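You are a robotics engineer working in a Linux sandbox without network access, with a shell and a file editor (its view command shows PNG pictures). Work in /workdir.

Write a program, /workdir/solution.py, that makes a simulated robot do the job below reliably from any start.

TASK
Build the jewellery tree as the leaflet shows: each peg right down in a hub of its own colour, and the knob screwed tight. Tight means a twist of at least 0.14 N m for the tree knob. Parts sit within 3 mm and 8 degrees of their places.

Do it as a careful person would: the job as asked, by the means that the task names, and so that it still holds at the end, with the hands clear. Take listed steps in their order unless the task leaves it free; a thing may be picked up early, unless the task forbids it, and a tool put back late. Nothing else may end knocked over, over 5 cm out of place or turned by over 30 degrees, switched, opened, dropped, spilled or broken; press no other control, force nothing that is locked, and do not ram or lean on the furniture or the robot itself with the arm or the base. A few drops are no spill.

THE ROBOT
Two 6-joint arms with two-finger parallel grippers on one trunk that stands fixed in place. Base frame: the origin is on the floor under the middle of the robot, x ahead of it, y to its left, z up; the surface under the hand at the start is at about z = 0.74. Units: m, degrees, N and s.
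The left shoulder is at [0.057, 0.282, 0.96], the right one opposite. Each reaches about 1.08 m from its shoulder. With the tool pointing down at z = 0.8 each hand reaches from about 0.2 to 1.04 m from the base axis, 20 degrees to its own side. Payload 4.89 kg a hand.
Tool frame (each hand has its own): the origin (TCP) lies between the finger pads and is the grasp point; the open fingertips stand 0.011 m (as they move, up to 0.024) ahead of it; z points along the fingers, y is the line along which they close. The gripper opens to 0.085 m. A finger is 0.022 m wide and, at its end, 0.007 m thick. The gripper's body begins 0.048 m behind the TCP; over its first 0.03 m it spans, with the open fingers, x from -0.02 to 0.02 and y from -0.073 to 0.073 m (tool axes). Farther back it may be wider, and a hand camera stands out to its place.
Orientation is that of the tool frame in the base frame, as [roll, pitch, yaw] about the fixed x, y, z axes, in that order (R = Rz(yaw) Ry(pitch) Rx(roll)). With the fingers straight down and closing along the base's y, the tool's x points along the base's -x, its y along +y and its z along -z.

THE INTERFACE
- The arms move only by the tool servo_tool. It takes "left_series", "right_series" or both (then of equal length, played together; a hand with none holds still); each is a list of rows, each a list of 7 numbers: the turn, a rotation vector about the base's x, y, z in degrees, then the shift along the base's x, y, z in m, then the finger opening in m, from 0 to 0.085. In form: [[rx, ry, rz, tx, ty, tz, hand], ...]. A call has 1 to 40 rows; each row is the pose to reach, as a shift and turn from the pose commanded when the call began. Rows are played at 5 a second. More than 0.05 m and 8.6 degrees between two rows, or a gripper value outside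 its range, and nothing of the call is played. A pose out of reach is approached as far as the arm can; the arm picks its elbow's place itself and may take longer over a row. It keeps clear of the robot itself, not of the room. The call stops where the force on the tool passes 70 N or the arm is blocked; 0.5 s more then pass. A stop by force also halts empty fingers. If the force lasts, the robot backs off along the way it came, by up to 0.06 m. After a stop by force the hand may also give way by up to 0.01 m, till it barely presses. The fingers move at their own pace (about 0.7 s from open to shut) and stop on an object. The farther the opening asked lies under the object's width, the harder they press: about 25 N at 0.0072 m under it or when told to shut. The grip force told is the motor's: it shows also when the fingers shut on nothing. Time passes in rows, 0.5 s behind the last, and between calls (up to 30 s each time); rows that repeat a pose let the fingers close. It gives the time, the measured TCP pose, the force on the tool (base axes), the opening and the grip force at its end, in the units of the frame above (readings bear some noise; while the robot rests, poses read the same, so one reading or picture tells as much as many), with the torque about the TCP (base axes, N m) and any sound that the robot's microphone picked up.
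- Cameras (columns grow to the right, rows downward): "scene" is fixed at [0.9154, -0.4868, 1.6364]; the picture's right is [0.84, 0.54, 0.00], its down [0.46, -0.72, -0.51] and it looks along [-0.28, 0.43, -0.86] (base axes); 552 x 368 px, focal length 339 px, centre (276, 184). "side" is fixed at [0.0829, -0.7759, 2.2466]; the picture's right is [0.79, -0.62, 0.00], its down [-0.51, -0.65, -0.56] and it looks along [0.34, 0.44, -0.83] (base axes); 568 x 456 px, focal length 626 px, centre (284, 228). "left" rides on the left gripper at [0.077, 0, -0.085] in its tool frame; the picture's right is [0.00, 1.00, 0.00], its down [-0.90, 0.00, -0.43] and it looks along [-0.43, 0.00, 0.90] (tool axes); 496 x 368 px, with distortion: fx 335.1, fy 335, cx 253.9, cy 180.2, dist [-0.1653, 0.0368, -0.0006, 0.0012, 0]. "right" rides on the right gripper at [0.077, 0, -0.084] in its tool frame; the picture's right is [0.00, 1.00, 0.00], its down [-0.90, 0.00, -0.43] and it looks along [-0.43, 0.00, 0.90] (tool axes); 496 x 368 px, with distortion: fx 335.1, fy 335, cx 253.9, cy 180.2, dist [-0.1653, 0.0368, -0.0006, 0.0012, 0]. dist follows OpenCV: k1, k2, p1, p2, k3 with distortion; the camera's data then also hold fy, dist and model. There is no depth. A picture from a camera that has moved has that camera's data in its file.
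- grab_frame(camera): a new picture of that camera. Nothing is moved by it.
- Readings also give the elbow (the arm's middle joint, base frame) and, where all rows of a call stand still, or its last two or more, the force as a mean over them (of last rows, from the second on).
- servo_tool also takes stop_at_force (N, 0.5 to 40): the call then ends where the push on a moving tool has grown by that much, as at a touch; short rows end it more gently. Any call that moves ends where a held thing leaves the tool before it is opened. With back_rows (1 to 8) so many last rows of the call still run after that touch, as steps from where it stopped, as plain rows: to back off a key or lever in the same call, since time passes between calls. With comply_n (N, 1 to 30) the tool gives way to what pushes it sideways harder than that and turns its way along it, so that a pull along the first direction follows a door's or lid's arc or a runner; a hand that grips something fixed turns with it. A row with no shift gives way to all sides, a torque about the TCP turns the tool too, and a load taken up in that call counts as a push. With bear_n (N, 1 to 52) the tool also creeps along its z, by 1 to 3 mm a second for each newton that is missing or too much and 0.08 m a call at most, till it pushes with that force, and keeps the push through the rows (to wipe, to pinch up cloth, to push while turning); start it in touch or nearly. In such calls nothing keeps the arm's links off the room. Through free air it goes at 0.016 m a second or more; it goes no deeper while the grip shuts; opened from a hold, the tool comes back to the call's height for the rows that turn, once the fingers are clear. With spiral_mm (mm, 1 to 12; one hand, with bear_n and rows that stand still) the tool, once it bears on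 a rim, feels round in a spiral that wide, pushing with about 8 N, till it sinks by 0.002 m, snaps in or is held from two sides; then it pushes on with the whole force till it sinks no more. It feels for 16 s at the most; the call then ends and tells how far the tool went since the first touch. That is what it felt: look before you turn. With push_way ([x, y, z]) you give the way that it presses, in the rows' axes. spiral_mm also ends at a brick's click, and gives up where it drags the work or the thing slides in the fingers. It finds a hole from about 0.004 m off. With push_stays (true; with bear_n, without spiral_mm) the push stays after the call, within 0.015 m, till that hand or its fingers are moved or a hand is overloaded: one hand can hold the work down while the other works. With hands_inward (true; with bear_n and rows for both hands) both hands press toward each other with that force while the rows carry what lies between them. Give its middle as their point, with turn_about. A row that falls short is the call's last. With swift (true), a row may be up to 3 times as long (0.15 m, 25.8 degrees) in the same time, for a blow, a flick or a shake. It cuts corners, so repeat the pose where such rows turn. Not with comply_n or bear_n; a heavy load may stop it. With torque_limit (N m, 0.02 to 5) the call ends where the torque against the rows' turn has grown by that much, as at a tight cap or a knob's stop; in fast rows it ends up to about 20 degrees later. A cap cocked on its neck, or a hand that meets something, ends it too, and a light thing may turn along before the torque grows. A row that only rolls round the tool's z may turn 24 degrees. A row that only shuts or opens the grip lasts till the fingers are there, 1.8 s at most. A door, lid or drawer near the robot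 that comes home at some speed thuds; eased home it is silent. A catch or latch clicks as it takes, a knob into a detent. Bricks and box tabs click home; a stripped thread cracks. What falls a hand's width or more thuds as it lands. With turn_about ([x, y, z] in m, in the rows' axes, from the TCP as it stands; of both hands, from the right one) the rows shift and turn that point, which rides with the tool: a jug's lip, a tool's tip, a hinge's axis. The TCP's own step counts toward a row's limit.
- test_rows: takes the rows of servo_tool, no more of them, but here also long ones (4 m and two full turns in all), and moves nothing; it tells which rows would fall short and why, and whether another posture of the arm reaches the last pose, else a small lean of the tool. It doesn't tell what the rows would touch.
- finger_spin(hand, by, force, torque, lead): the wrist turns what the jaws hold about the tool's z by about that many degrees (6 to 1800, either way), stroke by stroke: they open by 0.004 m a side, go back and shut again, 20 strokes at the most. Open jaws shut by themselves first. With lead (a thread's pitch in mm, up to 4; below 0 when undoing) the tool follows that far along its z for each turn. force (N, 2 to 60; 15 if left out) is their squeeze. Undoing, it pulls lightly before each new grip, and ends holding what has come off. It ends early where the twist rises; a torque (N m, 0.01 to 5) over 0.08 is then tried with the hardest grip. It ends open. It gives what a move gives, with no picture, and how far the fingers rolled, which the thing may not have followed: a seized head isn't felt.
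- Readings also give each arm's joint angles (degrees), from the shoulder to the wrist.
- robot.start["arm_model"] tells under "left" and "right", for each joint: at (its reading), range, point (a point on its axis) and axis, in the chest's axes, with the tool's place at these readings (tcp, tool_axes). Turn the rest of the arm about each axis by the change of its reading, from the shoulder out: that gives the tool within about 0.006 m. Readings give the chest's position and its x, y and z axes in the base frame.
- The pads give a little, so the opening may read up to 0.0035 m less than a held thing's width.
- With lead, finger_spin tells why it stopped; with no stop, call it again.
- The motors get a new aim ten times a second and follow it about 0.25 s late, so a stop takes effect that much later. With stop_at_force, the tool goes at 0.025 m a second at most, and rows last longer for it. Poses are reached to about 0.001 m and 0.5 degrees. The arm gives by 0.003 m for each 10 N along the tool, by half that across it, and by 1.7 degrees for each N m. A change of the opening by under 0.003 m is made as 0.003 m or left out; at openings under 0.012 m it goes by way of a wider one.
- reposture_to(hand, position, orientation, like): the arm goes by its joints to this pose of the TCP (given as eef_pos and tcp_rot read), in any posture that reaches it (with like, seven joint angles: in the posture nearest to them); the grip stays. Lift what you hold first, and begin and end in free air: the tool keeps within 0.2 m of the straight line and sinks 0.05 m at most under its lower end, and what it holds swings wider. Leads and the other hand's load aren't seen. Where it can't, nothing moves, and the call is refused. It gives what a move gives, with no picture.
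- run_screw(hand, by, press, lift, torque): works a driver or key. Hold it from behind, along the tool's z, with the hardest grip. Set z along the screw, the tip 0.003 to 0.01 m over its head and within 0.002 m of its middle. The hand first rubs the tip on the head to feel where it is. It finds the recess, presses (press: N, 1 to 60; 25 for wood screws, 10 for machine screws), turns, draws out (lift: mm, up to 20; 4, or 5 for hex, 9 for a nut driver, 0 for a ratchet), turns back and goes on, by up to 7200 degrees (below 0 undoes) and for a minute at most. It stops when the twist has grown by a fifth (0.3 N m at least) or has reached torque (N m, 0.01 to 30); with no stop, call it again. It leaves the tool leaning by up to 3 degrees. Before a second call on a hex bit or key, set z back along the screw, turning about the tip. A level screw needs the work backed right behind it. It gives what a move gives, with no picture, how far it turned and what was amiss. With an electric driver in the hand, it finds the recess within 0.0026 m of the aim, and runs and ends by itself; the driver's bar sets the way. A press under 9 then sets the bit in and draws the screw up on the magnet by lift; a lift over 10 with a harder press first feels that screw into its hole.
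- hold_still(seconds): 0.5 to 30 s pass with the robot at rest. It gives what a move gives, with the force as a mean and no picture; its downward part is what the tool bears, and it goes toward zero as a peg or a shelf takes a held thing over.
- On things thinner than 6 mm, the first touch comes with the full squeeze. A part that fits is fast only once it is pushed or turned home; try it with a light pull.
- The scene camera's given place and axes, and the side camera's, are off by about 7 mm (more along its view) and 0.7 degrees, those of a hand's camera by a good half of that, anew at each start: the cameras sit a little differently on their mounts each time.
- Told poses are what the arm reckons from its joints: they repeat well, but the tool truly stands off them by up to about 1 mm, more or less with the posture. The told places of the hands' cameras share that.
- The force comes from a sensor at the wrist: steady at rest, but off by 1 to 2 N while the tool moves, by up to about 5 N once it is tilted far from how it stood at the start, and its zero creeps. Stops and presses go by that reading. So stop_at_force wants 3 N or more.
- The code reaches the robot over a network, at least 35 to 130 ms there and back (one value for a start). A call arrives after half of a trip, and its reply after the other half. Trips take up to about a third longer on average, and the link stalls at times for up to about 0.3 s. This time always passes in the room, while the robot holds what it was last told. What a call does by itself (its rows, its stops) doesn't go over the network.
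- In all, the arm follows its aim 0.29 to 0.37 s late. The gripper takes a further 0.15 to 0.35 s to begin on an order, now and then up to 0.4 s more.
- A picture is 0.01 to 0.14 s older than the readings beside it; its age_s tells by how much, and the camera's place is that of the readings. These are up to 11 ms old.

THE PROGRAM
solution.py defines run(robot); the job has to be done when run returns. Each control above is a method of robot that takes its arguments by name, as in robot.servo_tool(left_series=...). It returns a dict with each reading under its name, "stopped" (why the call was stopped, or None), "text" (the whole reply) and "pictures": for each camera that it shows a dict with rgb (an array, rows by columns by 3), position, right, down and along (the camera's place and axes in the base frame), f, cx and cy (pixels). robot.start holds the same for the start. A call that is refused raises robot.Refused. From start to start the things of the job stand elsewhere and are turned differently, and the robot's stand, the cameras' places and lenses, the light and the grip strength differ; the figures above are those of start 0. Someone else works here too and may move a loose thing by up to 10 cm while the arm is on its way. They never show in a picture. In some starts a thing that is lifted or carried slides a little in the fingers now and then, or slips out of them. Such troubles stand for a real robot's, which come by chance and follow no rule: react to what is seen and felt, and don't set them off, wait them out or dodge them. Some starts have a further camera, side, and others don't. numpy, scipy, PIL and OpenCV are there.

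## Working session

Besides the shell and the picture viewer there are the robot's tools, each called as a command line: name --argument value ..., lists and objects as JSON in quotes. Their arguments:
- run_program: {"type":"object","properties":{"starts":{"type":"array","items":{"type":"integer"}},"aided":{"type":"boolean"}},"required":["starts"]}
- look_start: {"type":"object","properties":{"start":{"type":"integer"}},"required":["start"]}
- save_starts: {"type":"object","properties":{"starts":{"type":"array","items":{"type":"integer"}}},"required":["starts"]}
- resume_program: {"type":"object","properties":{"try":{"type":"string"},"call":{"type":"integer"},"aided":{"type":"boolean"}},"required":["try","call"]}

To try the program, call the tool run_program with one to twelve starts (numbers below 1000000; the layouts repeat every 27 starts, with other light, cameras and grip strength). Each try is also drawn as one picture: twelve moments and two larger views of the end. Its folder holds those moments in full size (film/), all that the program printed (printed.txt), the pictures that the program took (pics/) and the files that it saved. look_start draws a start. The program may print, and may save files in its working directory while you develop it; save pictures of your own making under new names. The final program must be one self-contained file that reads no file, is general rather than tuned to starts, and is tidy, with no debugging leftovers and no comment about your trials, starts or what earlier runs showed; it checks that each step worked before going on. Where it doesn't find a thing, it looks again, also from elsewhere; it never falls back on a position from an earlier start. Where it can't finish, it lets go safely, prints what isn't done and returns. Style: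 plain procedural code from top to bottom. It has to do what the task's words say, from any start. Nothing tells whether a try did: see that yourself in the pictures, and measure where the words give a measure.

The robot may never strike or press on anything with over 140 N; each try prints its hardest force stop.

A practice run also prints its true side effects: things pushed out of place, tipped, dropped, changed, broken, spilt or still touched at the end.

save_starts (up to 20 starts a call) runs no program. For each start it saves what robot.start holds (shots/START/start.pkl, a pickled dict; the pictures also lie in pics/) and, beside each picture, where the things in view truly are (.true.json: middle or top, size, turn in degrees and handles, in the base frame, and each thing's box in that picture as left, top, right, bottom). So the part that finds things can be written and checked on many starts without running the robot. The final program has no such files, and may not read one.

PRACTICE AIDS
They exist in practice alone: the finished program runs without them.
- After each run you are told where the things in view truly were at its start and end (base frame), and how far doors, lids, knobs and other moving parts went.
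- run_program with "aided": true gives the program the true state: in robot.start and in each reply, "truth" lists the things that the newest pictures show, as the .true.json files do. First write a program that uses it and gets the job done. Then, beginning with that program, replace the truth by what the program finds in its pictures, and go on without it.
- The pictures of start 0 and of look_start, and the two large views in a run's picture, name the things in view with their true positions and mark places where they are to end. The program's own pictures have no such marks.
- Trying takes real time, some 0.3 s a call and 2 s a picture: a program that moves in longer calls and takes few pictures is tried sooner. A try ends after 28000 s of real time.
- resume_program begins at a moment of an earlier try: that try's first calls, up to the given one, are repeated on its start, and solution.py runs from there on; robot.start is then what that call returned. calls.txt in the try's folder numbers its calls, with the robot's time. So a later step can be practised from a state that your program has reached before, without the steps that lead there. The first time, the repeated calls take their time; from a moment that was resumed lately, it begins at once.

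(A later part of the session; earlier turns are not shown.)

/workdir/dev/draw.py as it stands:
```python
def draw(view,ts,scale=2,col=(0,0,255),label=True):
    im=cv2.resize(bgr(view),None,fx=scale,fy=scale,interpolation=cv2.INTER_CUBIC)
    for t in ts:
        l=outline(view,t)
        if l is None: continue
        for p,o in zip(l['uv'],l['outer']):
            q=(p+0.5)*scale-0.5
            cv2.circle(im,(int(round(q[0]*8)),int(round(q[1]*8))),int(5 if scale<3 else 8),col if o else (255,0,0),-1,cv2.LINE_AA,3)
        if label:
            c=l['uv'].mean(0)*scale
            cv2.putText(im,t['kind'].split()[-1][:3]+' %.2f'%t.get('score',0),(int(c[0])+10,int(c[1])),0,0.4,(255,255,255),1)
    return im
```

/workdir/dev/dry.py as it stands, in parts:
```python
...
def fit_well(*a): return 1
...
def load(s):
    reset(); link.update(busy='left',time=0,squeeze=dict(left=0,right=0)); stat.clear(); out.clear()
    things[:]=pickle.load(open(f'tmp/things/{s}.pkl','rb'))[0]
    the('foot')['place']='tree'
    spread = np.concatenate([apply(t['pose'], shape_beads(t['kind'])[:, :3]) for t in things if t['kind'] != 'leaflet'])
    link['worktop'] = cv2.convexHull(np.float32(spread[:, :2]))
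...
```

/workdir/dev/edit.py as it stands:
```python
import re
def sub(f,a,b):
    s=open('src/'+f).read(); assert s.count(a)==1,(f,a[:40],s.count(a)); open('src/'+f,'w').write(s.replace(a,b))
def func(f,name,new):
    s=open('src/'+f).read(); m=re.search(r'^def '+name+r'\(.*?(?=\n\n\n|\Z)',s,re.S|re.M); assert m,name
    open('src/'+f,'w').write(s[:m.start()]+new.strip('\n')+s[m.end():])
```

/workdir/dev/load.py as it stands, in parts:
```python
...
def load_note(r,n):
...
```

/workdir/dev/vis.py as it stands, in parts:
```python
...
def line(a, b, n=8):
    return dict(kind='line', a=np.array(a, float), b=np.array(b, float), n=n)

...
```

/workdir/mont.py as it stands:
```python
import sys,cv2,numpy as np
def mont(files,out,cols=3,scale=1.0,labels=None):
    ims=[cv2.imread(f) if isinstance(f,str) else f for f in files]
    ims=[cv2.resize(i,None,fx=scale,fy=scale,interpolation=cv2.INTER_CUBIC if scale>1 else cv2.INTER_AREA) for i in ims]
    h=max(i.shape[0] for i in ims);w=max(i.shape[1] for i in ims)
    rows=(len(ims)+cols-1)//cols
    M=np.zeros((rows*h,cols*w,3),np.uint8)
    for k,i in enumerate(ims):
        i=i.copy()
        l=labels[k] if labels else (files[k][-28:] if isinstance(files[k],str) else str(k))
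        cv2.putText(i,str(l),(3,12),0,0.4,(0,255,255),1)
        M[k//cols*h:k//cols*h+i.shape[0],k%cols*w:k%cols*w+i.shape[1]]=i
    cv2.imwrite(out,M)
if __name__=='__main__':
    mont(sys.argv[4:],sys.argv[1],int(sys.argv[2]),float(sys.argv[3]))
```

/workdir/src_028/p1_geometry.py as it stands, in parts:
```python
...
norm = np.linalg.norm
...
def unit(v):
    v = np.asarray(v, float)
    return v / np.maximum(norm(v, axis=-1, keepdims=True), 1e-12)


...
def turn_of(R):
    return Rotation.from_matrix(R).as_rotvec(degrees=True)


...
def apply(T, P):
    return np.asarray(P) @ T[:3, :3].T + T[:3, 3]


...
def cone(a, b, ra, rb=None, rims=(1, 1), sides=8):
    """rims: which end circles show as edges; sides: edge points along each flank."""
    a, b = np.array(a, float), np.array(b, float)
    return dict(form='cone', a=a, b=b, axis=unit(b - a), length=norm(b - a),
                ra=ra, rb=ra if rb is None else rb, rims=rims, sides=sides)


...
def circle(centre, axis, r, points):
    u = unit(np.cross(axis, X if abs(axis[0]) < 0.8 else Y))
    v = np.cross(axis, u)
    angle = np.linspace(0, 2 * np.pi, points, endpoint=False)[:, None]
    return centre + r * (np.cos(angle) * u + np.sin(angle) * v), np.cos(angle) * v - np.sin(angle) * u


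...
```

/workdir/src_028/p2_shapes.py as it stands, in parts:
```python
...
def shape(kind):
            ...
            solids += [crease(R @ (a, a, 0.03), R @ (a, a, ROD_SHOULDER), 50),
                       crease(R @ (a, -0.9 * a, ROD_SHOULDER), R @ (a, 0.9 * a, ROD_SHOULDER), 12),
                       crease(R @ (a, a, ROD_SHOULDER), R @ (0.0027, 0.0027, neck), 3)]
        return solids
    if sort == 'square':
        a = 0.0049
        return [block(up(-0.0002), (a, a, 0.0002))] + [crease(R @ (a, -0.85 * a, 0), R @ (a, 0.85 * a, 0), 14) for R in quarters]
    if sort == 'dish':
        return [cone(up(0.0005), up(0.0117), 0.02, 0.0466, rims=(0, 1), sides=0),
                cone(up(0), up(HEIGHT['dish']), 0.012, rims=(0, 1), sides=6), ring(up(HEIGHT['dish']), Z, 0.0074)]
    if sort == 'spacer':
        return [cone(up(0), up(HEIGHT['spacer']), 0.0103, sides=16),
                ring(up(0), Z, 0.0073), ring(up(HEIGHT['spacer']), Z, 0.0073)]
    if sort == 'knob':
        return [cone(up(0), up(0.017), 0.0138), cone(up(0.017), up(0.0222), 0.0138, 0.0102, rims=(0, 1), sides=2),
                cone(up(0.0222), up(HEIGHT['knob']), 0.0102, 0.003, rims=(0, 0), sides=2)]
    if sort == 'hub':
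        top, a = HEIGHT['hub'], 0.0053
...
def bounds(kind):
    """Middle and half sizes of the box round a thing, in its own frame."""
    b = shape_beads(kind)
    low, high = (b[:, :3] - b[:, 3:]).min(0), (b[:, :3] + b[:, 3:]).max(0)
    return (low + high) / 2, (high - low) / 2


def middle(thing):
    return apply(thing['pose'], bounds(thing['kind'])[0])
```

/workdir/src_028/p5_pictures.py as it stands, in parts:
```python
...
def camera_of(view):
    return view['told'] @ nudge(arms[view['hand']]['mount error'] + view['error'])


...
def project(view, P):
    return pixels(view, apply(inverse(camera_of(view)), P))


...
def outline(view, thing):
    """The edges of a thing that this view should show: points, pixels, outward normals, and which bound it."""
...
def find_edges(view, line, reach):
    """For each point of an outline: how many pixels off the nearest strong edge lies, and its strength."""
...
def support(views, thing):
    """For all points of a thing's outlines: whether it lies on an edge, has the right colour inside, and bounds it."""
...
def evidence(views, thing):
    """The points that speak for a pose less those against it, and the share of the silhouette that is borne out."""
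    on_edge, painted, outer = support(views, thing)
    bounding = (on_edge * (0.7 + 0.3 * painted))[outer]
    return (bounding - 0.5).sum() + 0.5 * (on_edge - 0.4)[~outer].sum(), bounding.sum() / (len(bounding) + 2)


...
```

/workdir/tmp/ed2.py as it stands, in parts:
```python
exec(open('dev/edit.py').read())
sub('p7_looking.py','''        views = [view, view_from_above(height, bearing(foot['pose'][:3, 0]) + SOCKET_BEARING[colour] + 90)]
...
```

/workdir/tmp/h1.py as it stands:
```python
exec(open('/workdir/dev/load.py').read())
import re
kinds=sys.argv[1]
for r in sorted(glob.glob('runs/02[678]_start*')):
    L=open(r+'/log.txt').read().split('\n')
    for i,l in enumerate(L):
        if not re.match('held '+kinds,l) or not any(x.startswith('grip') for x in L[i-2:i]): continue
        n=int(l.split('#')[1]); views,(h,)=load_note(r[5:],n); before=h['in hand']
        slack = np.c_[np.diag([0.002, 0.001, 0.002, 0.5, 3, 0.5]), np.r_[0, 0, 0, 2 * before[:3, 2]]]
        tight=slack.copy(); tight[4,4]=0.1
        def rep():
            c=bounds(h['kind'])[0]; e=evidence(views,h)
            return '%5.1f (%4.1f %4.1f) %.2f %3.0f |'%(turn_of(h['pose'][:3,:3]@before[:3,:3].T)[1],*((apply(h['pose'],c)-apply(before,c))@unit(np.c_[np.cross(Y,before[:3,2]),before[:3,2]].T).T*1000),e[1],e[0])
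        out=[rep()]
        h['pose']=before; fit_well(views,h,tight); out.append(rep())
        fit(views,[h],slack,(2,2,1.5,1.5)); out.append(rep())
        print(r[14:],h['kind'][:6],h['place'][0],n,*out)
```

View /workdir/tmp/a.png

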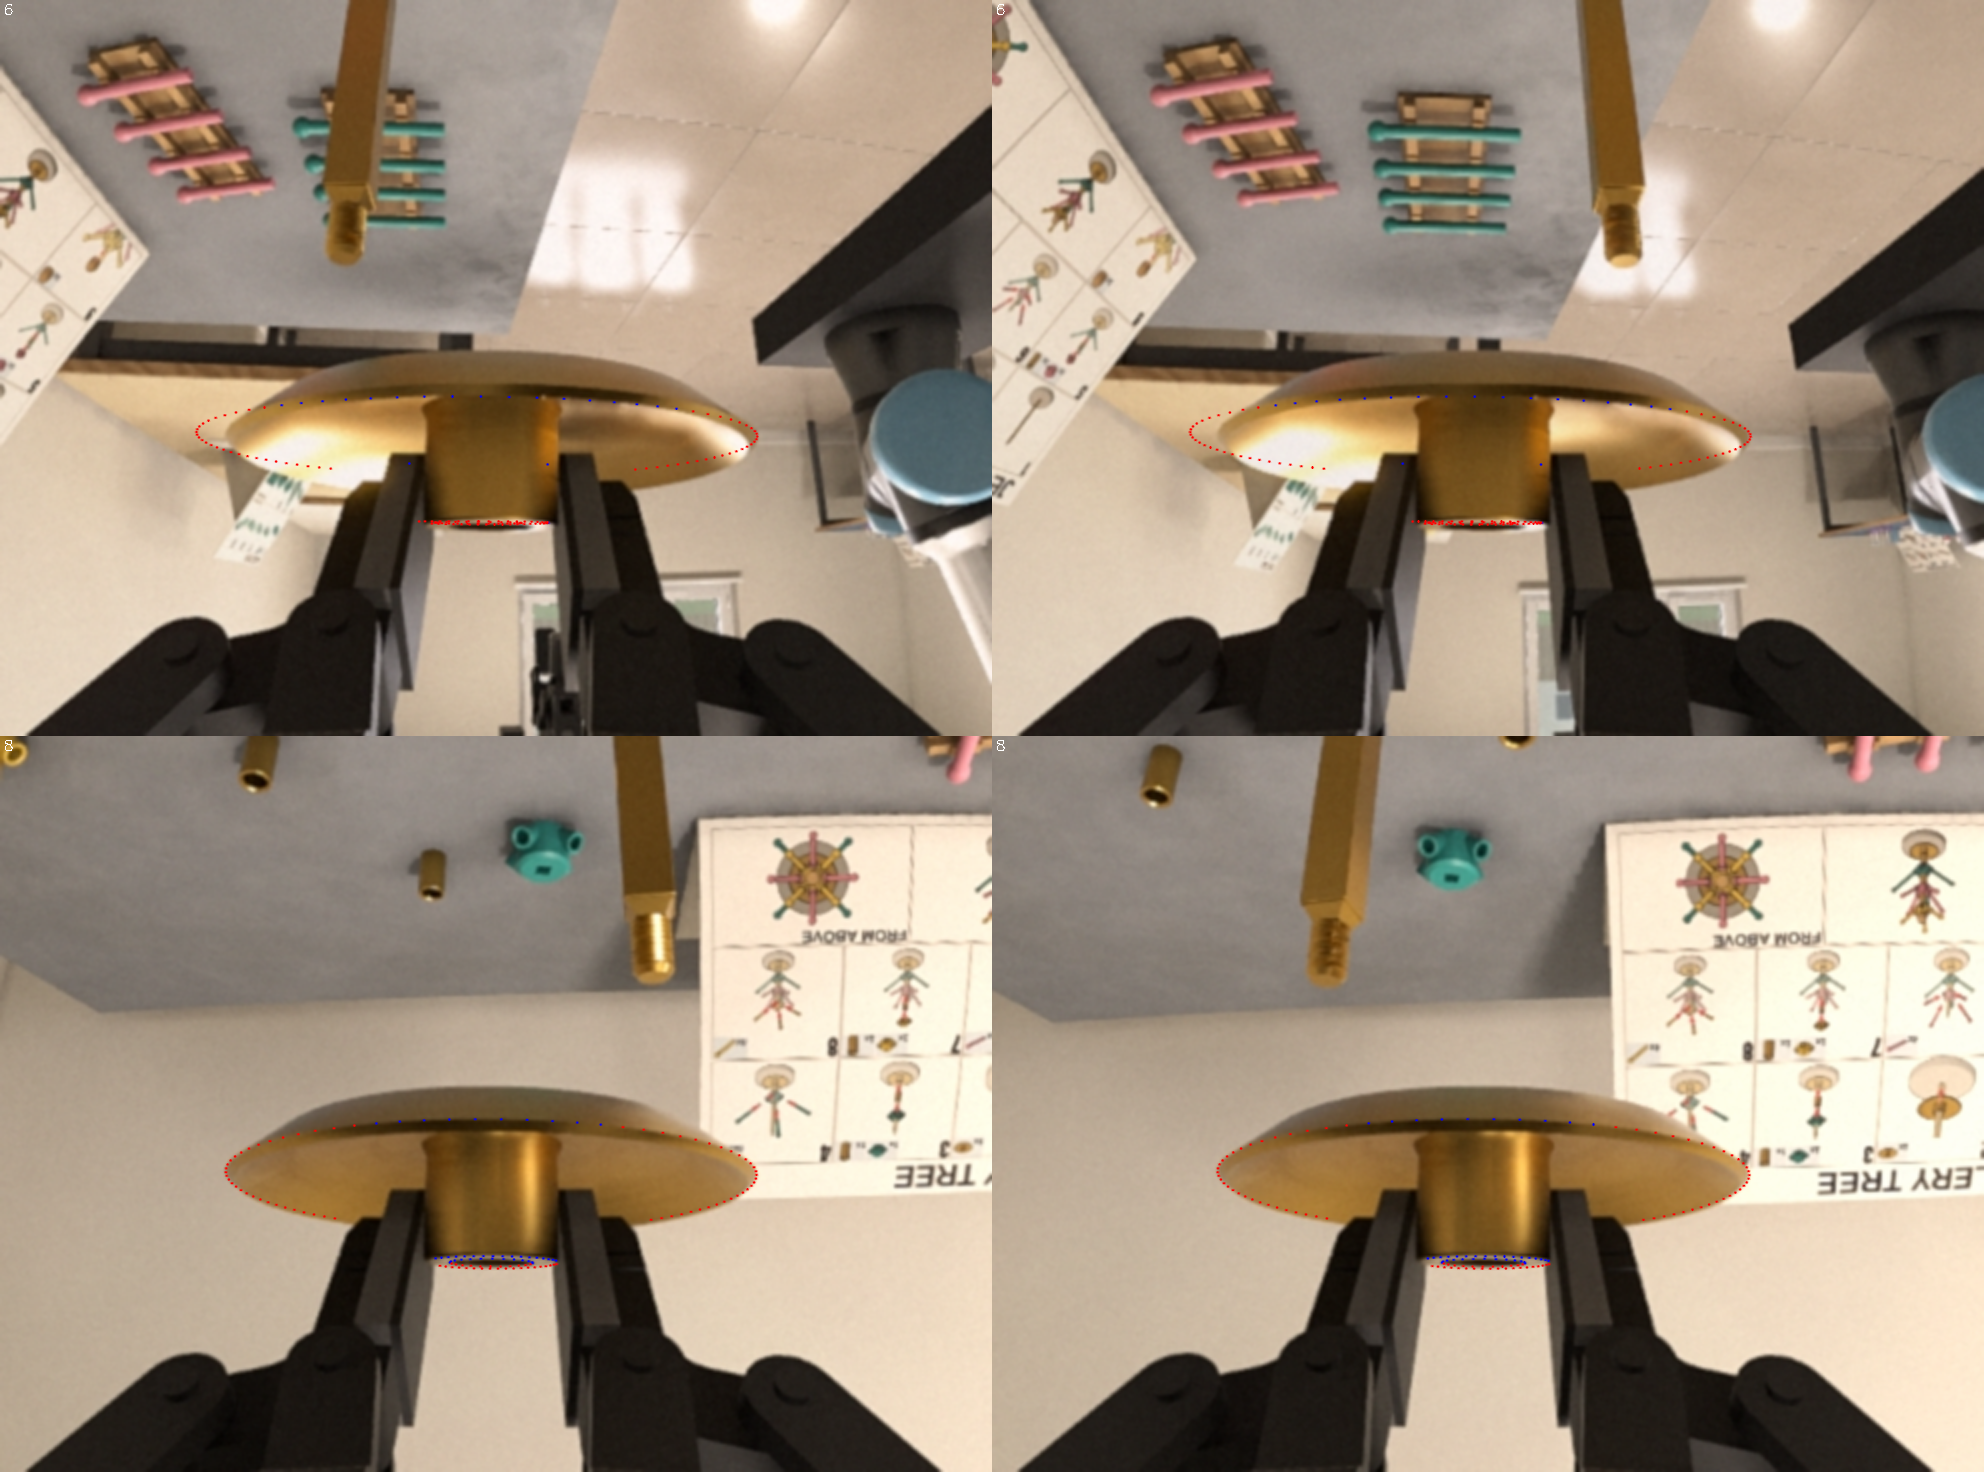

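```bash
cd /workdir && python tmp/h1.py dish; grep -h "^held" runs/029_*/log.txt | grep -v peg | cut -c1-120
```

```text
32 dish r 6  -0.0 (-0.5  1.4) 0.66  48 |   0.0 (-0.5  1.4) 0.66  48 |   0.1 (-0.6  1.3) 0.65  47 |
34 dish r 6  -0.4 (-0.5  1.4) 0.91  93 |  -0.0 (-0.9  1.3) 0.90  91 |  -0.4 (-0.5  1.4) 0.91  93 |
40 dish l 6   0.2 (-0.5  1.0) 0.92  98 |   0.1 (-0.4  1.0) 0.92  99 |   0.2 (-0.5  1.0) 0.91  97 |
50 dish l 9  -0.4 (-0.4  1.5) 0.88  87 |  -0.0 (-0.6  1.5) 0.89  90 |  -0.3 (-0.5  1.5) 0.87  84 |
51 dish r 6  -0.1 ( 0.1  1.6) 0.89  93 |   0.0 (-0.1  1.6) 0.90  93 |  -0.4 ( 0.1  1.8) 0.87  87 |
30 dish r 6  -0.2 ( 0.2  1.2) 0.90  92 |  -0.0 ( 0.1  1.2) 0.90  92 |  -0.2 ( 0.2  1.2) 0.89  91 |
31 dish l 6  -3.1 ( 0.7 -0.8) 0.90  94 |  -0.0 ( 0.1 -1.0) 0.66  50 |  -0.4 ( 0.5 -1.1) 0.66  49 |
53 dish l 6   0.1 (-0.5  1.2) 0.92  97 |   0.0 (-0.4  1.2) 0.91  96 |   0.1 (-0.4  1.2) 0.91  96 |
61 dish r 6  -1.1 (-1.0  0.7) 0.79  71 |  -0.0 (-1.0  0.7) 0.78  68 |  -0.3 (-0.7  0.8) 0.78  67 |
78 dish r 6   0.0 (-0.4  1.4) 0.92  95 |   0.0 (-0.4  1.4) 0.92  95 |   0.1 (-0.4  1.4) 0.91  94 |
15 dish r 6   0.4 ( 0.1  1.2) 0.94  96 |   0.0 ( 0.3  1.3) 0.93  95 |   0.5 (-0.0  1.2) 0.93  96 |
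2 dish r 6   5.3 (-7.5  1.0) 0.71  59 |   0.1 ( 0.4  1.0) 0.62  43 |   0.5 ( 0.1  0.9) 0.61  40 |
held dish 3 [-1.73 -0.11 -0.41] [0.0456 -0.5623 -0.0213] 0.901 #006
held spacer 0.1 [-0.52 -0.15 -1.36] [-0.0038 0.0124 0.0077] 0.8925 #011
held teal hub 0.1 [-2.65 -0.15 0.56] [-0.0239 0.0178 0.3266] 0.701 #016
held spacer 0.1 [-0.27 1.43 -1.9] [0.0819 0.0027 -0.0802] 0.9548 #049
held pink hub 0.1 [8.54 0.96 10.07] [-0.4997 -0.494 0.2902] 0.8059 #081
held pink hub 0.1 [1.37 -0.2 -1.6] [1.78 0 -0.08] 0.8089 #083
held pink hub 3 [-0.8971 -0.4806 0.8938] [0.62 -1.74 -1.21] 0.9008 #086
held spacer 0.1 [-0.44 1.5 -1.57] [0.4241 0.0049 -0.4016] 0.9534 #119
held yellow hub 0.1 [-2.09 -0 1.15] [0.3512 0.0294 0.5046] 0.8511 #124
held knob 3 [0.32 1.49 -0.96] [-0.0101 0.8666 0.0021] 0.8277 #157
held knob 3 [-0.17 0.05 2.64] [0.21 -1.61 0.09] 0.8575 #160
held dish 3 [4.31 -1.3 -5.47] [1.98 4.76 2.1] 0.6997 #006
held dish 3 [-4.76 0.38 3.97] [0.02 -4.36 -0.01] 0.9043 #008
held dish 3 [1.167 -0.2579 0.7158] [-2.43 5.69 -3.66] 0.7909 #010
held spacer 0.1 [-0.7636 0.4777 -0.2065] [0.414 0.0094 -0.373] 0.9611 #017
held teal hub 0.1 [-0.5919 0.4695 -0.2628] [0.1553 -0.0048 -0.2798] 0.8878 #022
held spacer 0.1 [-1.37 0.43 0.23] [0.2662 0.0087 -0.2421] 0.9406 #061
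held pink hub 0.1 [-0.9651 -0.359 0.3737] [0.9012 -0.0151 0.332] 0.8939 #066
held spacer 0.1 [0.5434 0.9653 -0.6891] [-0.1353 0.0692 0.0524] 0.9872 #099
held yellow hub 0.1 [-0.8998 0.6196 0.5308] [-0.0993 -0.0218 0.0859] 0.8748 #104
held knob 3 [0.52 0.82 -1.88] [-0.04 -2.59 -0.03] 0.9034 #213
held knob 3 [-0.14 -0.56 3.87] [0.0561 0.0549 0.0044] 0.9064 #216
```

```bash
cd /workdir && sed -n '/step dish/,/step spacer/p' runs/029_start2/log.txt | cut -c1-150; cat > tmp/d1.py <<'E'
exec(open('/workdir/dev/load.py').read())
ims=[]
for r,n in (('029_start2',8),('029_start2',10),('027_start31',6),('026_start32',6)):
    views,(h,)=load_note(r,n); v=views[0]
    im=draw(v,[h],3,label=False)
    for z,rad,c in ((0.0005,0.02,(0,255,0)),(0.003,0.032,(255,255,0)),(0.006,0.04,(255,0,255))):
        P,_=circle(np.array([0,0,z]),Z,rad,96)
        for u in project(v,apply(h['pose'],P)): cv2.circle(im,tuple(int(x) for x in (u+0.5)*3),1,c,-1)
    c=project(v,middle(h))*3
    ims.append(cv2.getRectSubPix(im,(960,420),(float(c[0]),float(c[1]))))
cv2.imwrite('tmp/a.png',np.vstack([np.hstack(ims[:2]),np.hstack(ims[2:])]))
E
python tmp/d1.py
```

```text
step dish 68.1 #003
look dish [0.9762 -0.5657 -0.1944] [-0.0766 -0.0105 -0.1043] 0.9735 #004
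grip dish right False 0.0238 [0.98 1.78 -0.75] 21.2 [-8.38 0 33.38] [0.7071 0 -0.7071] #005
held dish 3 [4.31 -1.3 -5.47] [1.98 4.76 2.1] 0.6997 #006
tree foot [-0.7814 -0.6051 0.9274] [0.0151 0.0089 -0.0199] 0.9081 #007
held dish 3 [-4.76 0.38 3.97] [0.02 -4.36 -0.01] 0.9043 #008
tree foot [-1.098 -0.8108 1.192] [0.0148 -0.0041 -0.0094] 0.8782 #009
held dish 3 [1.167 -0.2579 0.7158] [-2.43 5.69 -3.66] 0.7909 #010
tree foot [0.72 -1.37 0.92] [0.0122 0.0181 -0.0305] 0.9152 #011
entry dish right 0 90 0.211 9.453 
thread 0.01 0 False [0.4003 0.4866 -0.4981] [0.02 0.1 0.37] [0 0 0] 
thread 0.021 0 True [0.9 0.18 3.3] [1.05 0.12 0.28] [0.4043 0.5066 0] 
thread 0.021 0 False [0.29 0.276 0.4019] [0.76 2.17 1.62] [1.51 0.71 0] 
thread 0.021 0 False [-0.052 -0.234 -0.6981] [0.42 0.17 1] [1.95 1.42 0] 
thread 0.03 0 False [-0.284 0.366 0.8019] [-1.23 2.09 2.53] [1.98 1.22 0] 
thread 0.03 0 False [0.146 -0.218 -0.0981] [-0.5 0.74 2.43] [1.45 2 0] 
thread 0.08 0 False [0.4 -0.148 -0.4981] [0.03 -0.61 0.88] [1.5 1.93 0] 
thread 0.16 0 False [-0.306 -0.178 -0.1981] [0.32 -0.07 0.17] [1.91 1.66 0] 
thread 0.2403 0 False [0.136 0.214 0.3899] [0.45 -0.03 0.23] [1.66 1.47 0] 
landed True [0.01 0.206 0.5899] [-0.15 0.42 1.68] 
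step spacer 143.5 #012
```

View /workdir/tmp/a.png

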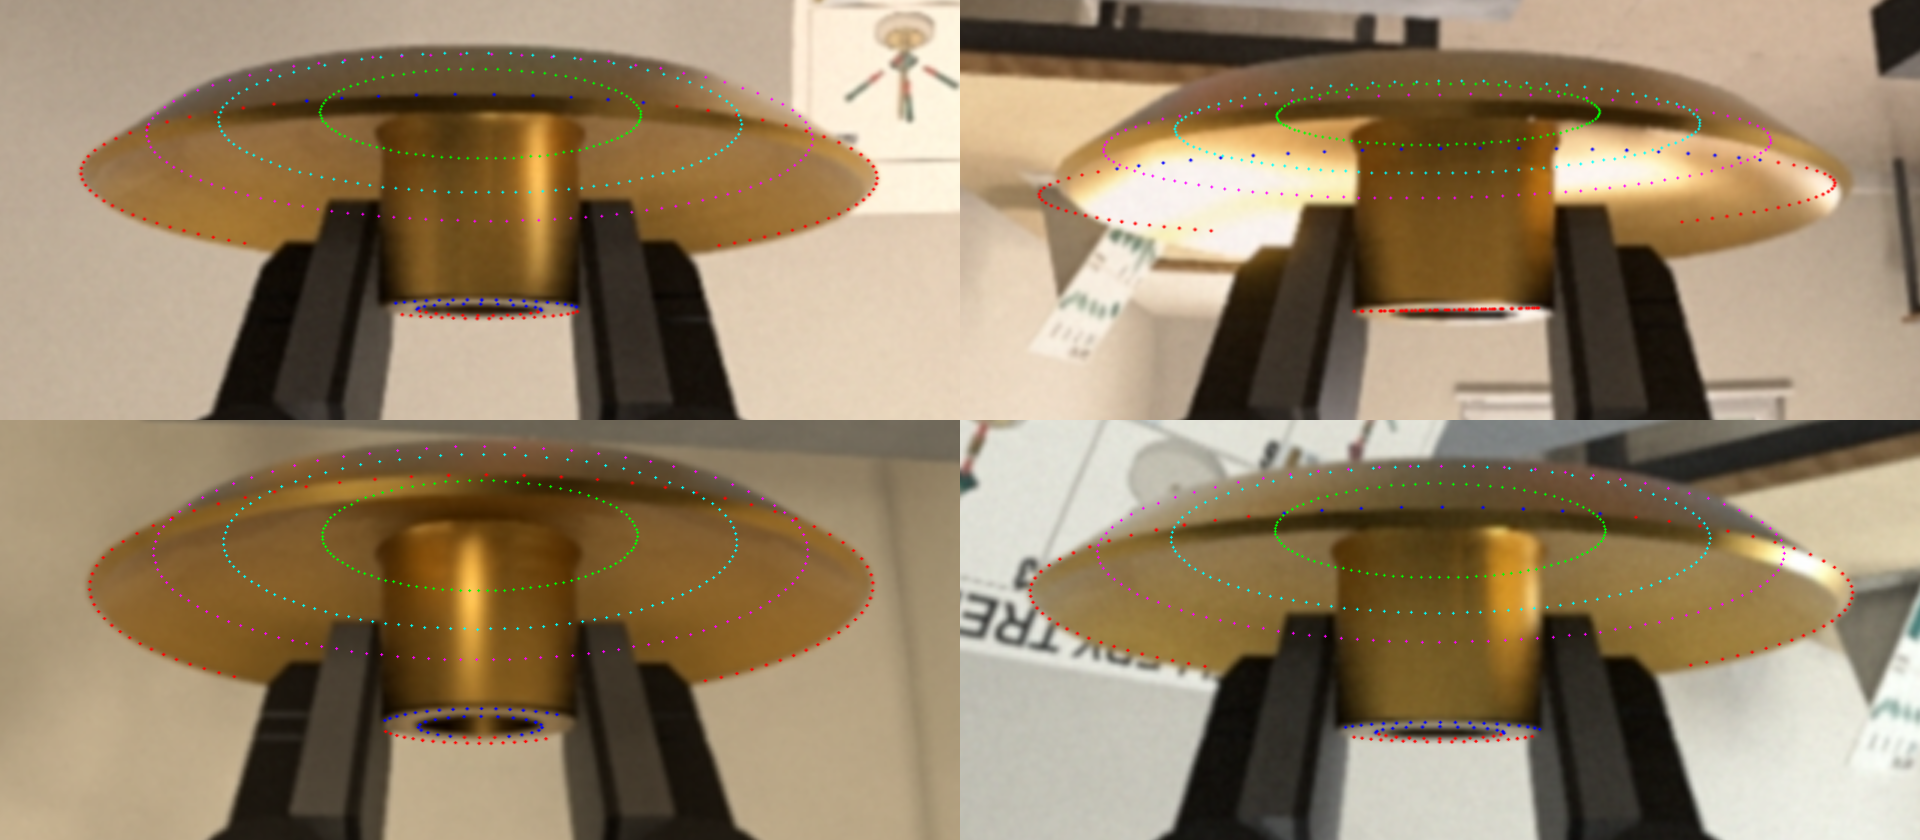

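```bash
cd /workdir && cat > tmp/d2.py <<'E'
exec(open('/workdir/dev/load.py').read())
import re
cases=[]
for r in sorted(glob.glob('runs/02[6789]_start*')):
    for l in open(r+'/log.txt'):
        if l.startswith('held dish'): cases.append((r[5:],int(l.split('#')[1])))
good=[]
for r,n in cases:
    views,(h,)=load_note(r,n)
    if evidence(views,h)[1]<0.87: continue
    out=[]
    for z,rad in ((0.003,0.034),(0.0045,0.038),(0.006,0.04)):
        P,T=circle(np.array([0,0,z]),Z,rad,96); res=[]
        for v in views:
            W=apply(h['pose'],P); eye=camera_of(v)[:3,3]; k=np.argsort(norm(W-eye,axis=1))[:25]
            uv=project(v,W[k]); nrm=unit(project(v,apply(h['pose'],P[k]+1e-4*T[k]))-uv)[:,::-1]*(1,-1); nrm*=-np.sign(nrm[:,1:])
            o,s=find_edges(v,dict(uv=uv,normal=nrm),5); res.append(o)
        res=np.mean(res,0); out.append('%.1f %.1f %.1f'%(np.median(res[:7]),np.median(res[7:17]),np.median(res[17:])))
    print(r,n,' | '.join(out))
E
python tmp/d2.py
```

```text
026_start34 6 -0.1 0.5 1.8 | 0.0 0.1 0.3 | 2.6 2.2 1.3
026_start40 6 0.2 0.5 1.6 | 0.3 0.2 0.3 | 2.9 2.5 2.1
026_start50 9 0.1 0.7 2.2 | -0.1 -0.0 0.5 | 2.2 2.0 1.3
026_start51 6 0.5 1.0 2.5 | -0.1 -0.1 0.3 | 2.2 1.8 0.8
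027_start30 6 0.4 1.0 2.3 | 0.2 0.4 0.7 | 2.8 2.5 2.0
027_start31 6 1.7 2.3 3.2 | 0.4 0.4 0.8 | 2.0 1.7 0.8
027_start53 6 1.1 1.7 3.0 | 0.3 0.4 0.6 | 2.5 2.0 1.1
027_start61 9 0.6 1.7 2.7 | 0.1 0.5 0.8 | 2.2 2.1 1.4
027_start78 6 0.3 0.9 2.1 | 0.2 0.3 0.4 | 2.6 2.4 1.3
028_start15 6 0.8 1.0 2.5 | 0.6 0.5 0.9 | 3.1 2.7 1.4
028_start2 8 0.3 0.7 2.1 | 0.3 0.3 0.4 | 3.0 2.5 1.2
028_start2 10 0.3 0.7 1.9 | 0.3 0.3 0.5 | 3.0 2.5 1.6
029_start15 6 -0.1 1.3 2.1 | -0.1 0.3 1.0 | 2.2 2.2 2.0
029_start2 8 0.2 0.8 1.9 | 0.3 0.4 0.3 | 3.0 2.6 1.2
```

```bash
cd /workdir && cat src/p6_finding.py
```

```text
# ---------------------------------------------------------------- finding things

CELL = 0.002
GRID = np.stack(np.meshgrid(np.arange(0.3, 1.2, CELL), np.arange(-0.7, 0.7, CELL), indexing='ij'), -1)
KIT = {'foot': 1, 'dish': 1, **{c + ' hub': 1 for c in TIERS}, 'knob': 1, **{c + ' peg': 4 for c in TIERS}, 'spacer': 3}


def top_map(view, plane, height):
    """A colour plane as it would lie on the grid at this height, and which cells the picture covers."""
    uv = project(view, np.dstack([GRID, np.full(GRID.shape[:2], height)])).astype(np.float32)
    return cv2.remap(view['planes'][plane], uv, None, cv2.INTER_LINEAR, borderMode=cv2.BORDER_REPLICATE), in_picture(view, uv)


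def bright_shape(views, height, outlines):
    """Which of these flat outlines (points, inward normals) has the most light inside its edge, and where."""
    slopes, cover = np.zeros((2, *GRID.shape[:2]), np.float32), 1
    for view in views:
        light, covered = top_map(view, 'light', height)
        slope = np.array(np.gradient(cv2.GaussianBlur(light, (0, 0), 1.2)))
        slopes += covered * slope / (norm(slope, axis=0) + 0.025)
        cover = cover + covered
    best = (-1, 0, None)
    for k, (P, inward) in enumerate(outlines):
        half = int(np.abs(P).max() / CELL) + 2
        kernels = np.zeros((2, 2 * half + 1, 2 * half + 1), np.float32)
        kernels[(slice(None), *(half + np.round(P / CELL).astype(int)).T)] = inward.T / len(P)
        match = sum(cv2.filter2D(np.float32(s / np.maximum(cover - 1, 1)), -1, kernel, borderType=cv2.BORDER_CONSTANT)
                    for s, kernel in zip(slopes, kernels))
        best = max(best, (match.max(), k, tuple(GRID.reshape(-1, 2)[match.argmax()])))
    return best


def foot_guess(views):
    P = circle(np.zeros(3), Z, FOOT_RADIUS, 120)[0][:, :2]
    match, _, spot = bright_shape(views, TABLE + HEIGHT['foot'], [(P, -unit(P))])
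    return [dict(kind='foot', pose=frame(p=(*spot, TABLE)), place='table')] if match > 0.25 else []


@functools.cache
def rests(kind):
    """The ways a thing can lie on the table, each with the middle of its thickest place over the origin."""
    sort = family(kind)
    turns = dict(dish=[np.eye(3), turn(Y, 180)], spacer=[np.eye(3), turn(Y, 90)], knob=[np.eye(3), turn(Y, 90)], peg=[turn(Y, 90), turn(Y, 88.3)],
                 hub=[np.eye(3), turn(Y, 180), turn(Y, 90) @ turn(Z, 45 - SOCKET_BEARING.get(kind.split()[0], 0))])[sort]
    b = shape_beads(kind)
    thickest = b[b[:, 3].argmax(), :3] if sort == 'peg' else bounds(kind)[0]
    poses = [frame(R, (*-(R @ thickest)[:2], TABLE - (b[:, :3] @ R[2] - b[:, 3]).min())) for R in turns]
    if sort == 'peg':
        poses[0][2, 3] = TABLE + RACK_HEIGHT
    return [(T, apply(T, thickest)[2]) for T in poses]


@functools.cache
def core_and_halo(kind, rest):
    """Points just inside and just outside a resting thing."""
    T, height = rests(kind)[rest]
    P = np.stack(np.meshgrid(np.arange(-0.12, 0.06, 0.0025), np.arange(-0.06, 0.06, 0.0025), [height]), -1).reshape(-1, 3)
    d = distance(shape(kind), apply(inverse(T), P))
    return [Q[::1 + len(Q) // 70] for Q in (P[(d < -0.001) & (d > -0.007)], P[(d > 0.002) & (d < 0.005)])]


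def guesses(view, kind):
    """Rough poses at which blobs of the right colour and size might be this kind of thing."""
    if kind == 'foot':
        return foot_guess([view])
    plane, least, _ = PAINT[kind.split()[0]]
    radius = dict(dish=0.046, hub=0.024, knob=0.014, spacer=0.012, peg=0.008)[family(kind)] / CELL
    image, covered = top_map(view, plane, TABLE + 0.015)
    image = np.minimum(image, 2.2 * least)
    blobs = cv2.GaussianBlur(image, (0, 0), 0.55 * radius) - cv2.GaussianBlur(image, (0, 0), 1.3 * radius)
    spots = GRID[(blobs == cv2.dilate(blobs, np.ones((5, 5)))) & (blobs > 0.22 * least) & covered]
    spots = np.c_[spots, np.full(len(spots), TABLE + 0.015)]
    eye, found = camera_of(view)[:3, 3], []
    for spot, (k, (T, height)) in itertools.product(spots[~hidden(view, spots)], enumerate(rests(kind))):
        spot = (eye + (spot - eye) * (height - eye[2]) / (spot[2] - eye[2])) * (1, 1, 0)
        spun = family(kind) == 'hub' or abs(T[2, 2]) < 0.5
        swings = Rotation.from_euler('z', np.arange(0, 360 if spun else 1, 3)[:, None], degrees=True).as_matrix()
        inside, outside = (np.minimum(sample(view['planes'][plane], project(view, spot + P @ swings.transpose(0, 2, 1))), 2.2 * least).mean(1)
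                           for P in core_and_halo(kind, k))
        best = np.argmax(inside - outside)
        if inside[best] > 0.8 * least and outside[best] < 0.8 * inside[best]:
            found.append(dict(kind=kind, pose=frame(swings[best], spot) @ T, place='table', score=(inside - outside)[best]))
    return sorted(found, key=lambda t: -t['score'])[:5 * KIT[kind] + 2]


def leaflet_guess(views):
    """The leaflet's lower edge is the one bright straight edge of its length on the table."""
    along = np.arange(-0.3, 0.3, 2 * CELL)
    sign = np.where(np.abs(along) < LEAFLET_WIDTH / 2, 1.4, -1.4)[:, None]
    yaws = np.arange(-25, 25.1, 1.0)
    match, k, spot = bright_shape(views, TABLE, [(np.outer(along, heading(a + 90)[:2]), sign * heading(a)[:2]) for a in yaws])
    return dict(kind='leaflet', pose=frame(turn(Z, yaws[k]), (*spot, TABLE)), place='table', score=match)


def missing(kind):
    return KIT[kind] - sum(t['kind'] == kind for t in things)


def rate(views, thing):
    """Notes on a thing how well it fits the views; the rank settles rivalries for one blob."""
    thing['score'], inner, points = agreement(views, thing)
    thing['rank'] = thing['score'] + (0.04 * racked(thing) if family(thing['kind']) == 'peg' else 0.3 * inner) - 3 / (points + 1)
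    return thing['score'] if points > 25 else 0.0


def sightings(views, kind, slack=ON_TABLE):
    """Candidates for a kind of thing, each fitted to the one view that suggested it, the best first."""
    found = []
    for view in views:
        for thing in guesses(view, kind):
            fit([view], [thing], slack, (5, 3))
            if rate([view], thing) > 0.45:
                found.append({**thing, 'view': view})
    return sorted(found, key=lambda t: -t['rank'])


def taken(thing):
    """Whether a known thing fills the place of a candidate, or one of its kind explains its blob."""
    P = shape_beads(thing['kind'])
    P, radius, eye = apply(thing['pose'], P[P[:, 3] > 0, :3]), P[P[:, 3] > 0, 3], camera_of(thing['view'])[:3, 3]
    for known in things:
        back, solids = inverse(known['pose']), shape(known['kind'])
        if (distance(solids, apply(back, P)) < radius - 0.0035).mean() > 0.15:
            return True
        if known['kind'] == thing['kind'] and np.isfinite(ray_depth(solids, apply(back, eye), unit(P - eye) @ back[:3, :3].T)).mean() > 0.5:
            return True
    return False


def distinct(candidates):
    kept = []
    for thing in candidates:
        if not any(norm(middle(thing) - middle(t)) < 0.004 and thing['pose'][:3, 2] @ t['pose'][:3, 2] > 0.99 for t in kept):
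            kept.append(thing)
    return kept


def propped(views, kind):
    """Candidates that lie on or against something else."""
    found = []
    for thing in distinct([t for t in sightings(views, kind, TILTED) if not taken(t)])[:8]:
        ray = camera_of(thing['view'])[:3, 3] - middle(thing)
        for lift in (0, 0.012, 0.024):
            found.append({**thing, 'pose': shifted(thing['pose'], lift * ray / ray[2]), 'propped': True})
            fit(views, found[-1:], ANYWHERE, (8, 5, 3, 2, 2))
    return found


def find(views, kind, anywhere=False):
    """Adds the things of a kind that the views show and that are not yet known."""
    rivals = distinct([t for t in sightings(views, kind) if not taken(t)])
    for thing in rivals:
        fit(views, [thing], ON_TABLE, (4, 2.5, 2))
    rivals += propped(views, kind) if anywhere else []
    for thing in sorted([t for t in rivals if rate(views, t) > 0.55], key=lambda t: 0.06 * ('propped' in t) - t['rank']):
        if missing(kind) and not taken(thing):
            things.append(thing)


def racked(peg):
    return abs(middle(peg)[2] - TABLE - RACK_HEIGHT) < 0.002 and abs(peg['pose'][2, 2]) < 0.02


def place_rack(colour):
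    """A rack lies under its four pegs, as long as they are all there."""
    pegs = [t for t in loose(colour + ' peg') if racked(t)]
    if len(pegs) == 4 and all(norm(middle(a) - middle(b)) < 0.14 for a, b in itertools.combinations(pegs, 2)):
        centre, along = np.mean([middle(t) for t in pegs], 0), np.sum([t['pose'][:3, 2] for t in pegs], 0)
        forget(*loose(colour + ' rack'))
        things.append(dict(kind=colour + ' rack', pose=frame(turn(Z, bearing(along)), (*centre[:2], TABLE)), place='table'))


def calibrate(views):
    """Works out how the hand cameras really sit, from the upright things of which there is only one."""
    for kind in [k for k, count in KIT.items() if count == 1]:
        best = [[t for t in sightings([view], kind) if t['pose'][2, 2] > 0.9][:1] for view in views]
        seen = [t for ts in best for t in ts]
        if seen:
            spots = np.array([t['pose'][:3, 3] for t in seen])
            near = norm(spots[:, None] - spots, axis=2) < 0.03
            k = np.argmax((near + 0.01 * np.eye(len(seen))) @ [t['score'] - 0.45 for t in seen])
            things.append({**seen[k], 'pose': frame(seen[k]['pose'][:3, :3], spots[near[k]].mean(0))})
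    fit(views, things, ON_TABLE, (14, 10, 7, 5, 3), calibrate=True)
    things.clear()
```

```bash
cd /workdir && cat > tmp/ed3.py <<'E'
exec(open('dev/edit.py').read())
sub('p2_shapes.py','''        return [cone(up(0.0005), up(0.0117), 0.02, 0.0466, rims=(0, 1), sides=0),
''','''        return [cone(up(0.0005), up(0.0044), 0.022, 0.038, rims=(0, 1), sides=0),
                cone(up(0.0044), up(0.0117), 0.038, 0.0466, rims=(0, 1), sides=2),
''')
E
python tmp/ed3.py; cat > tmp/d3.py <<'E'
exec(open('/workdir/dev/load.py').read())
import re
for r in sorted(glob.glob('runs/02[6789]_start*')):
    first=None
    for l in open(r+'/log.txt'):
        if not l.startswith('held dish'): continue
        n=int(l.split('#')[1]); views,(h,)=load_note(r[5:],n)
        first=h['in hand'] if first is None else first
        before=first; c=bounds('dish')[0]
        rep=lambda: '%5.1f (%4.1f %4.1f %4.1f) %.2f %3.0f |'%(turn_of(h['pose'][:3,:3]@before[:3,:3].T)[1],*(apply(h['pose'],c)-apply(before,c))*1000,*evidence(views,h)[::-1])
        a=rep(); h['pose']=before
        fit_well(views,h,np.c_[np.diag([0.002, 0.001, 0.002, 0.5, 3, 0.5]), np.r_[0, 0, 0, 2 * before[:3, 2]]])
        print(r[5:],n,a,rep())
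E
python tmp/d3.py
```

```text
026_start32 6  -0.0 (-0.6 -0.4 -1.4) 0.66  63 |   0.0 (-0.5 -0.4 -1.4) 0.66  62 |
026_start34 6  -0.4 (-0.6  0.1 -1.3) 0.65  62 |   5.4 (-2.1  0.5 -0.2) 0.77  68 |
026_start40 6   0.2 (-0.3  0.2 -1.1) 0.66  65 |   0.2 (-0.3  0.2 -1.2) 0.66  66 |
026_start50 9  -0.4 (-0.8  0.6 -1.3) 0.63  56 |   4.4 (-3.8  0.4  1.9) 0.74  61 |
026_start51 6  -0.1 (-1.2 -0.7 -1.0) 0.78  90 |  -0.4 (-1.3 -0.7 -1.2) 0.91 114 |
027_start30 6  -0.2 (-1.0  1.0 -0.8) 0.64  61 |   0.0 (-0.8  1.0 -0.9) 0.65  61 |
027_start31 6  -3.1 ( 0.0  1.4  1.1) 0.92 117 |  -3.0 ( 0.2  1.4  1.0) 0.92 118 |
027_start53 6   0.1 (-0.5  0.1 -1.2) 0.93 122 |   0.2 (-0.4  0.1 -1.3) 0.93 122 |
027_start61 6  -1.1 ( 0.2  1.1 -1.2) 0.58  40 |  -1.1 ( 0.2  1.0 -1.2) 0.71  67 |
027_start61 9  -0.7 (-0.4  0.5 -0.2) 0.62  56 |   7.7 ( 0.3  0.4  0.8) 0.77  69 |
027_start78 6   0.0 (-0.7 -1.0 -1.3) 0.66  64 |   0.1 (-0.6 -1.0 -1.4) 0.66  65 |
028_start15 6   0.4 (-0.9 -0.1 -0.8) 0.65  59 |   6.0 (-2.4  0.8  0.4) 0.77  68 |
028_start2 6   5.3 ( 4.6 -2.0 -6.0) 0.75  84 |   5.2 ( 4.7 -2.2 -6.2) 0.74  81 |
028_start2 8   0.4 (-0.6 -0.8 -1.2) 0.64  60 |  -0.1 (-0.9 -0.8 -1.0) 0.65  63 |
028_start2 10   0.4 (-0.5 -0.7 -1.3) 0.65  62 |   0.4 (-0.5 -0.8 -1.4) 0.65  63 |
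029_start15 6  -0.6 (-1.6 -0.1 -0.5) 0.64  52 |   5.4 (-4.0  0.4  2.0) 0.78  69 |
029_start2 6   4.8 ( 3.6 -1.3 -4.7) 0.75  83 |   4.1 ( 1.8 -0.1 -2.2) 0.72  73 |
029_start2 8   0.4 (-0.5 -1.0 -1.4) 0.64  60 |   0.3 (-0.6 -1.0 -1.4) 0.65  62 |
029_start2 10   6.1 (-0.1 -1.0  0.2) 0.67  55 |   4.9 ( 4.7 -1.9 -5.5) 0.78  92 |
```

```bash
cd /workdir && cat > tmp/d1.py <<'E'
exec(open('/workdir/dev/load.py').read())
ims=[]
for r,n in (('029_start2',8),('026_start34',6),('027_start31',6),('028_start15',6)):
    views,(h,)=load_note(r,n); v=views[0]
    im=draw(v,[],3,label=False); line=outline(v,h); on,painted,outer=support([v],h)
    for u,o,p,q in zip(line['uv'],on,painted,outer): cv2.circle(im,tuple(int(x) for x in (u+0.5)*3),3 if q else 1,(0,255,0) if o>0.5 else (0,0,255),-1)
    c=project(v,middle(h))*3
    ims.append(cv2.getRectSubPix(im,(960,420),(float(c[0]),float(c[1]))))
cv2.imwrite('tmp/a.png',np.vstack([np.hstack(ims[:2]),np.hstack(ims[2:])]))
E
python tmp/d1.py
```

```text
(no output)
```

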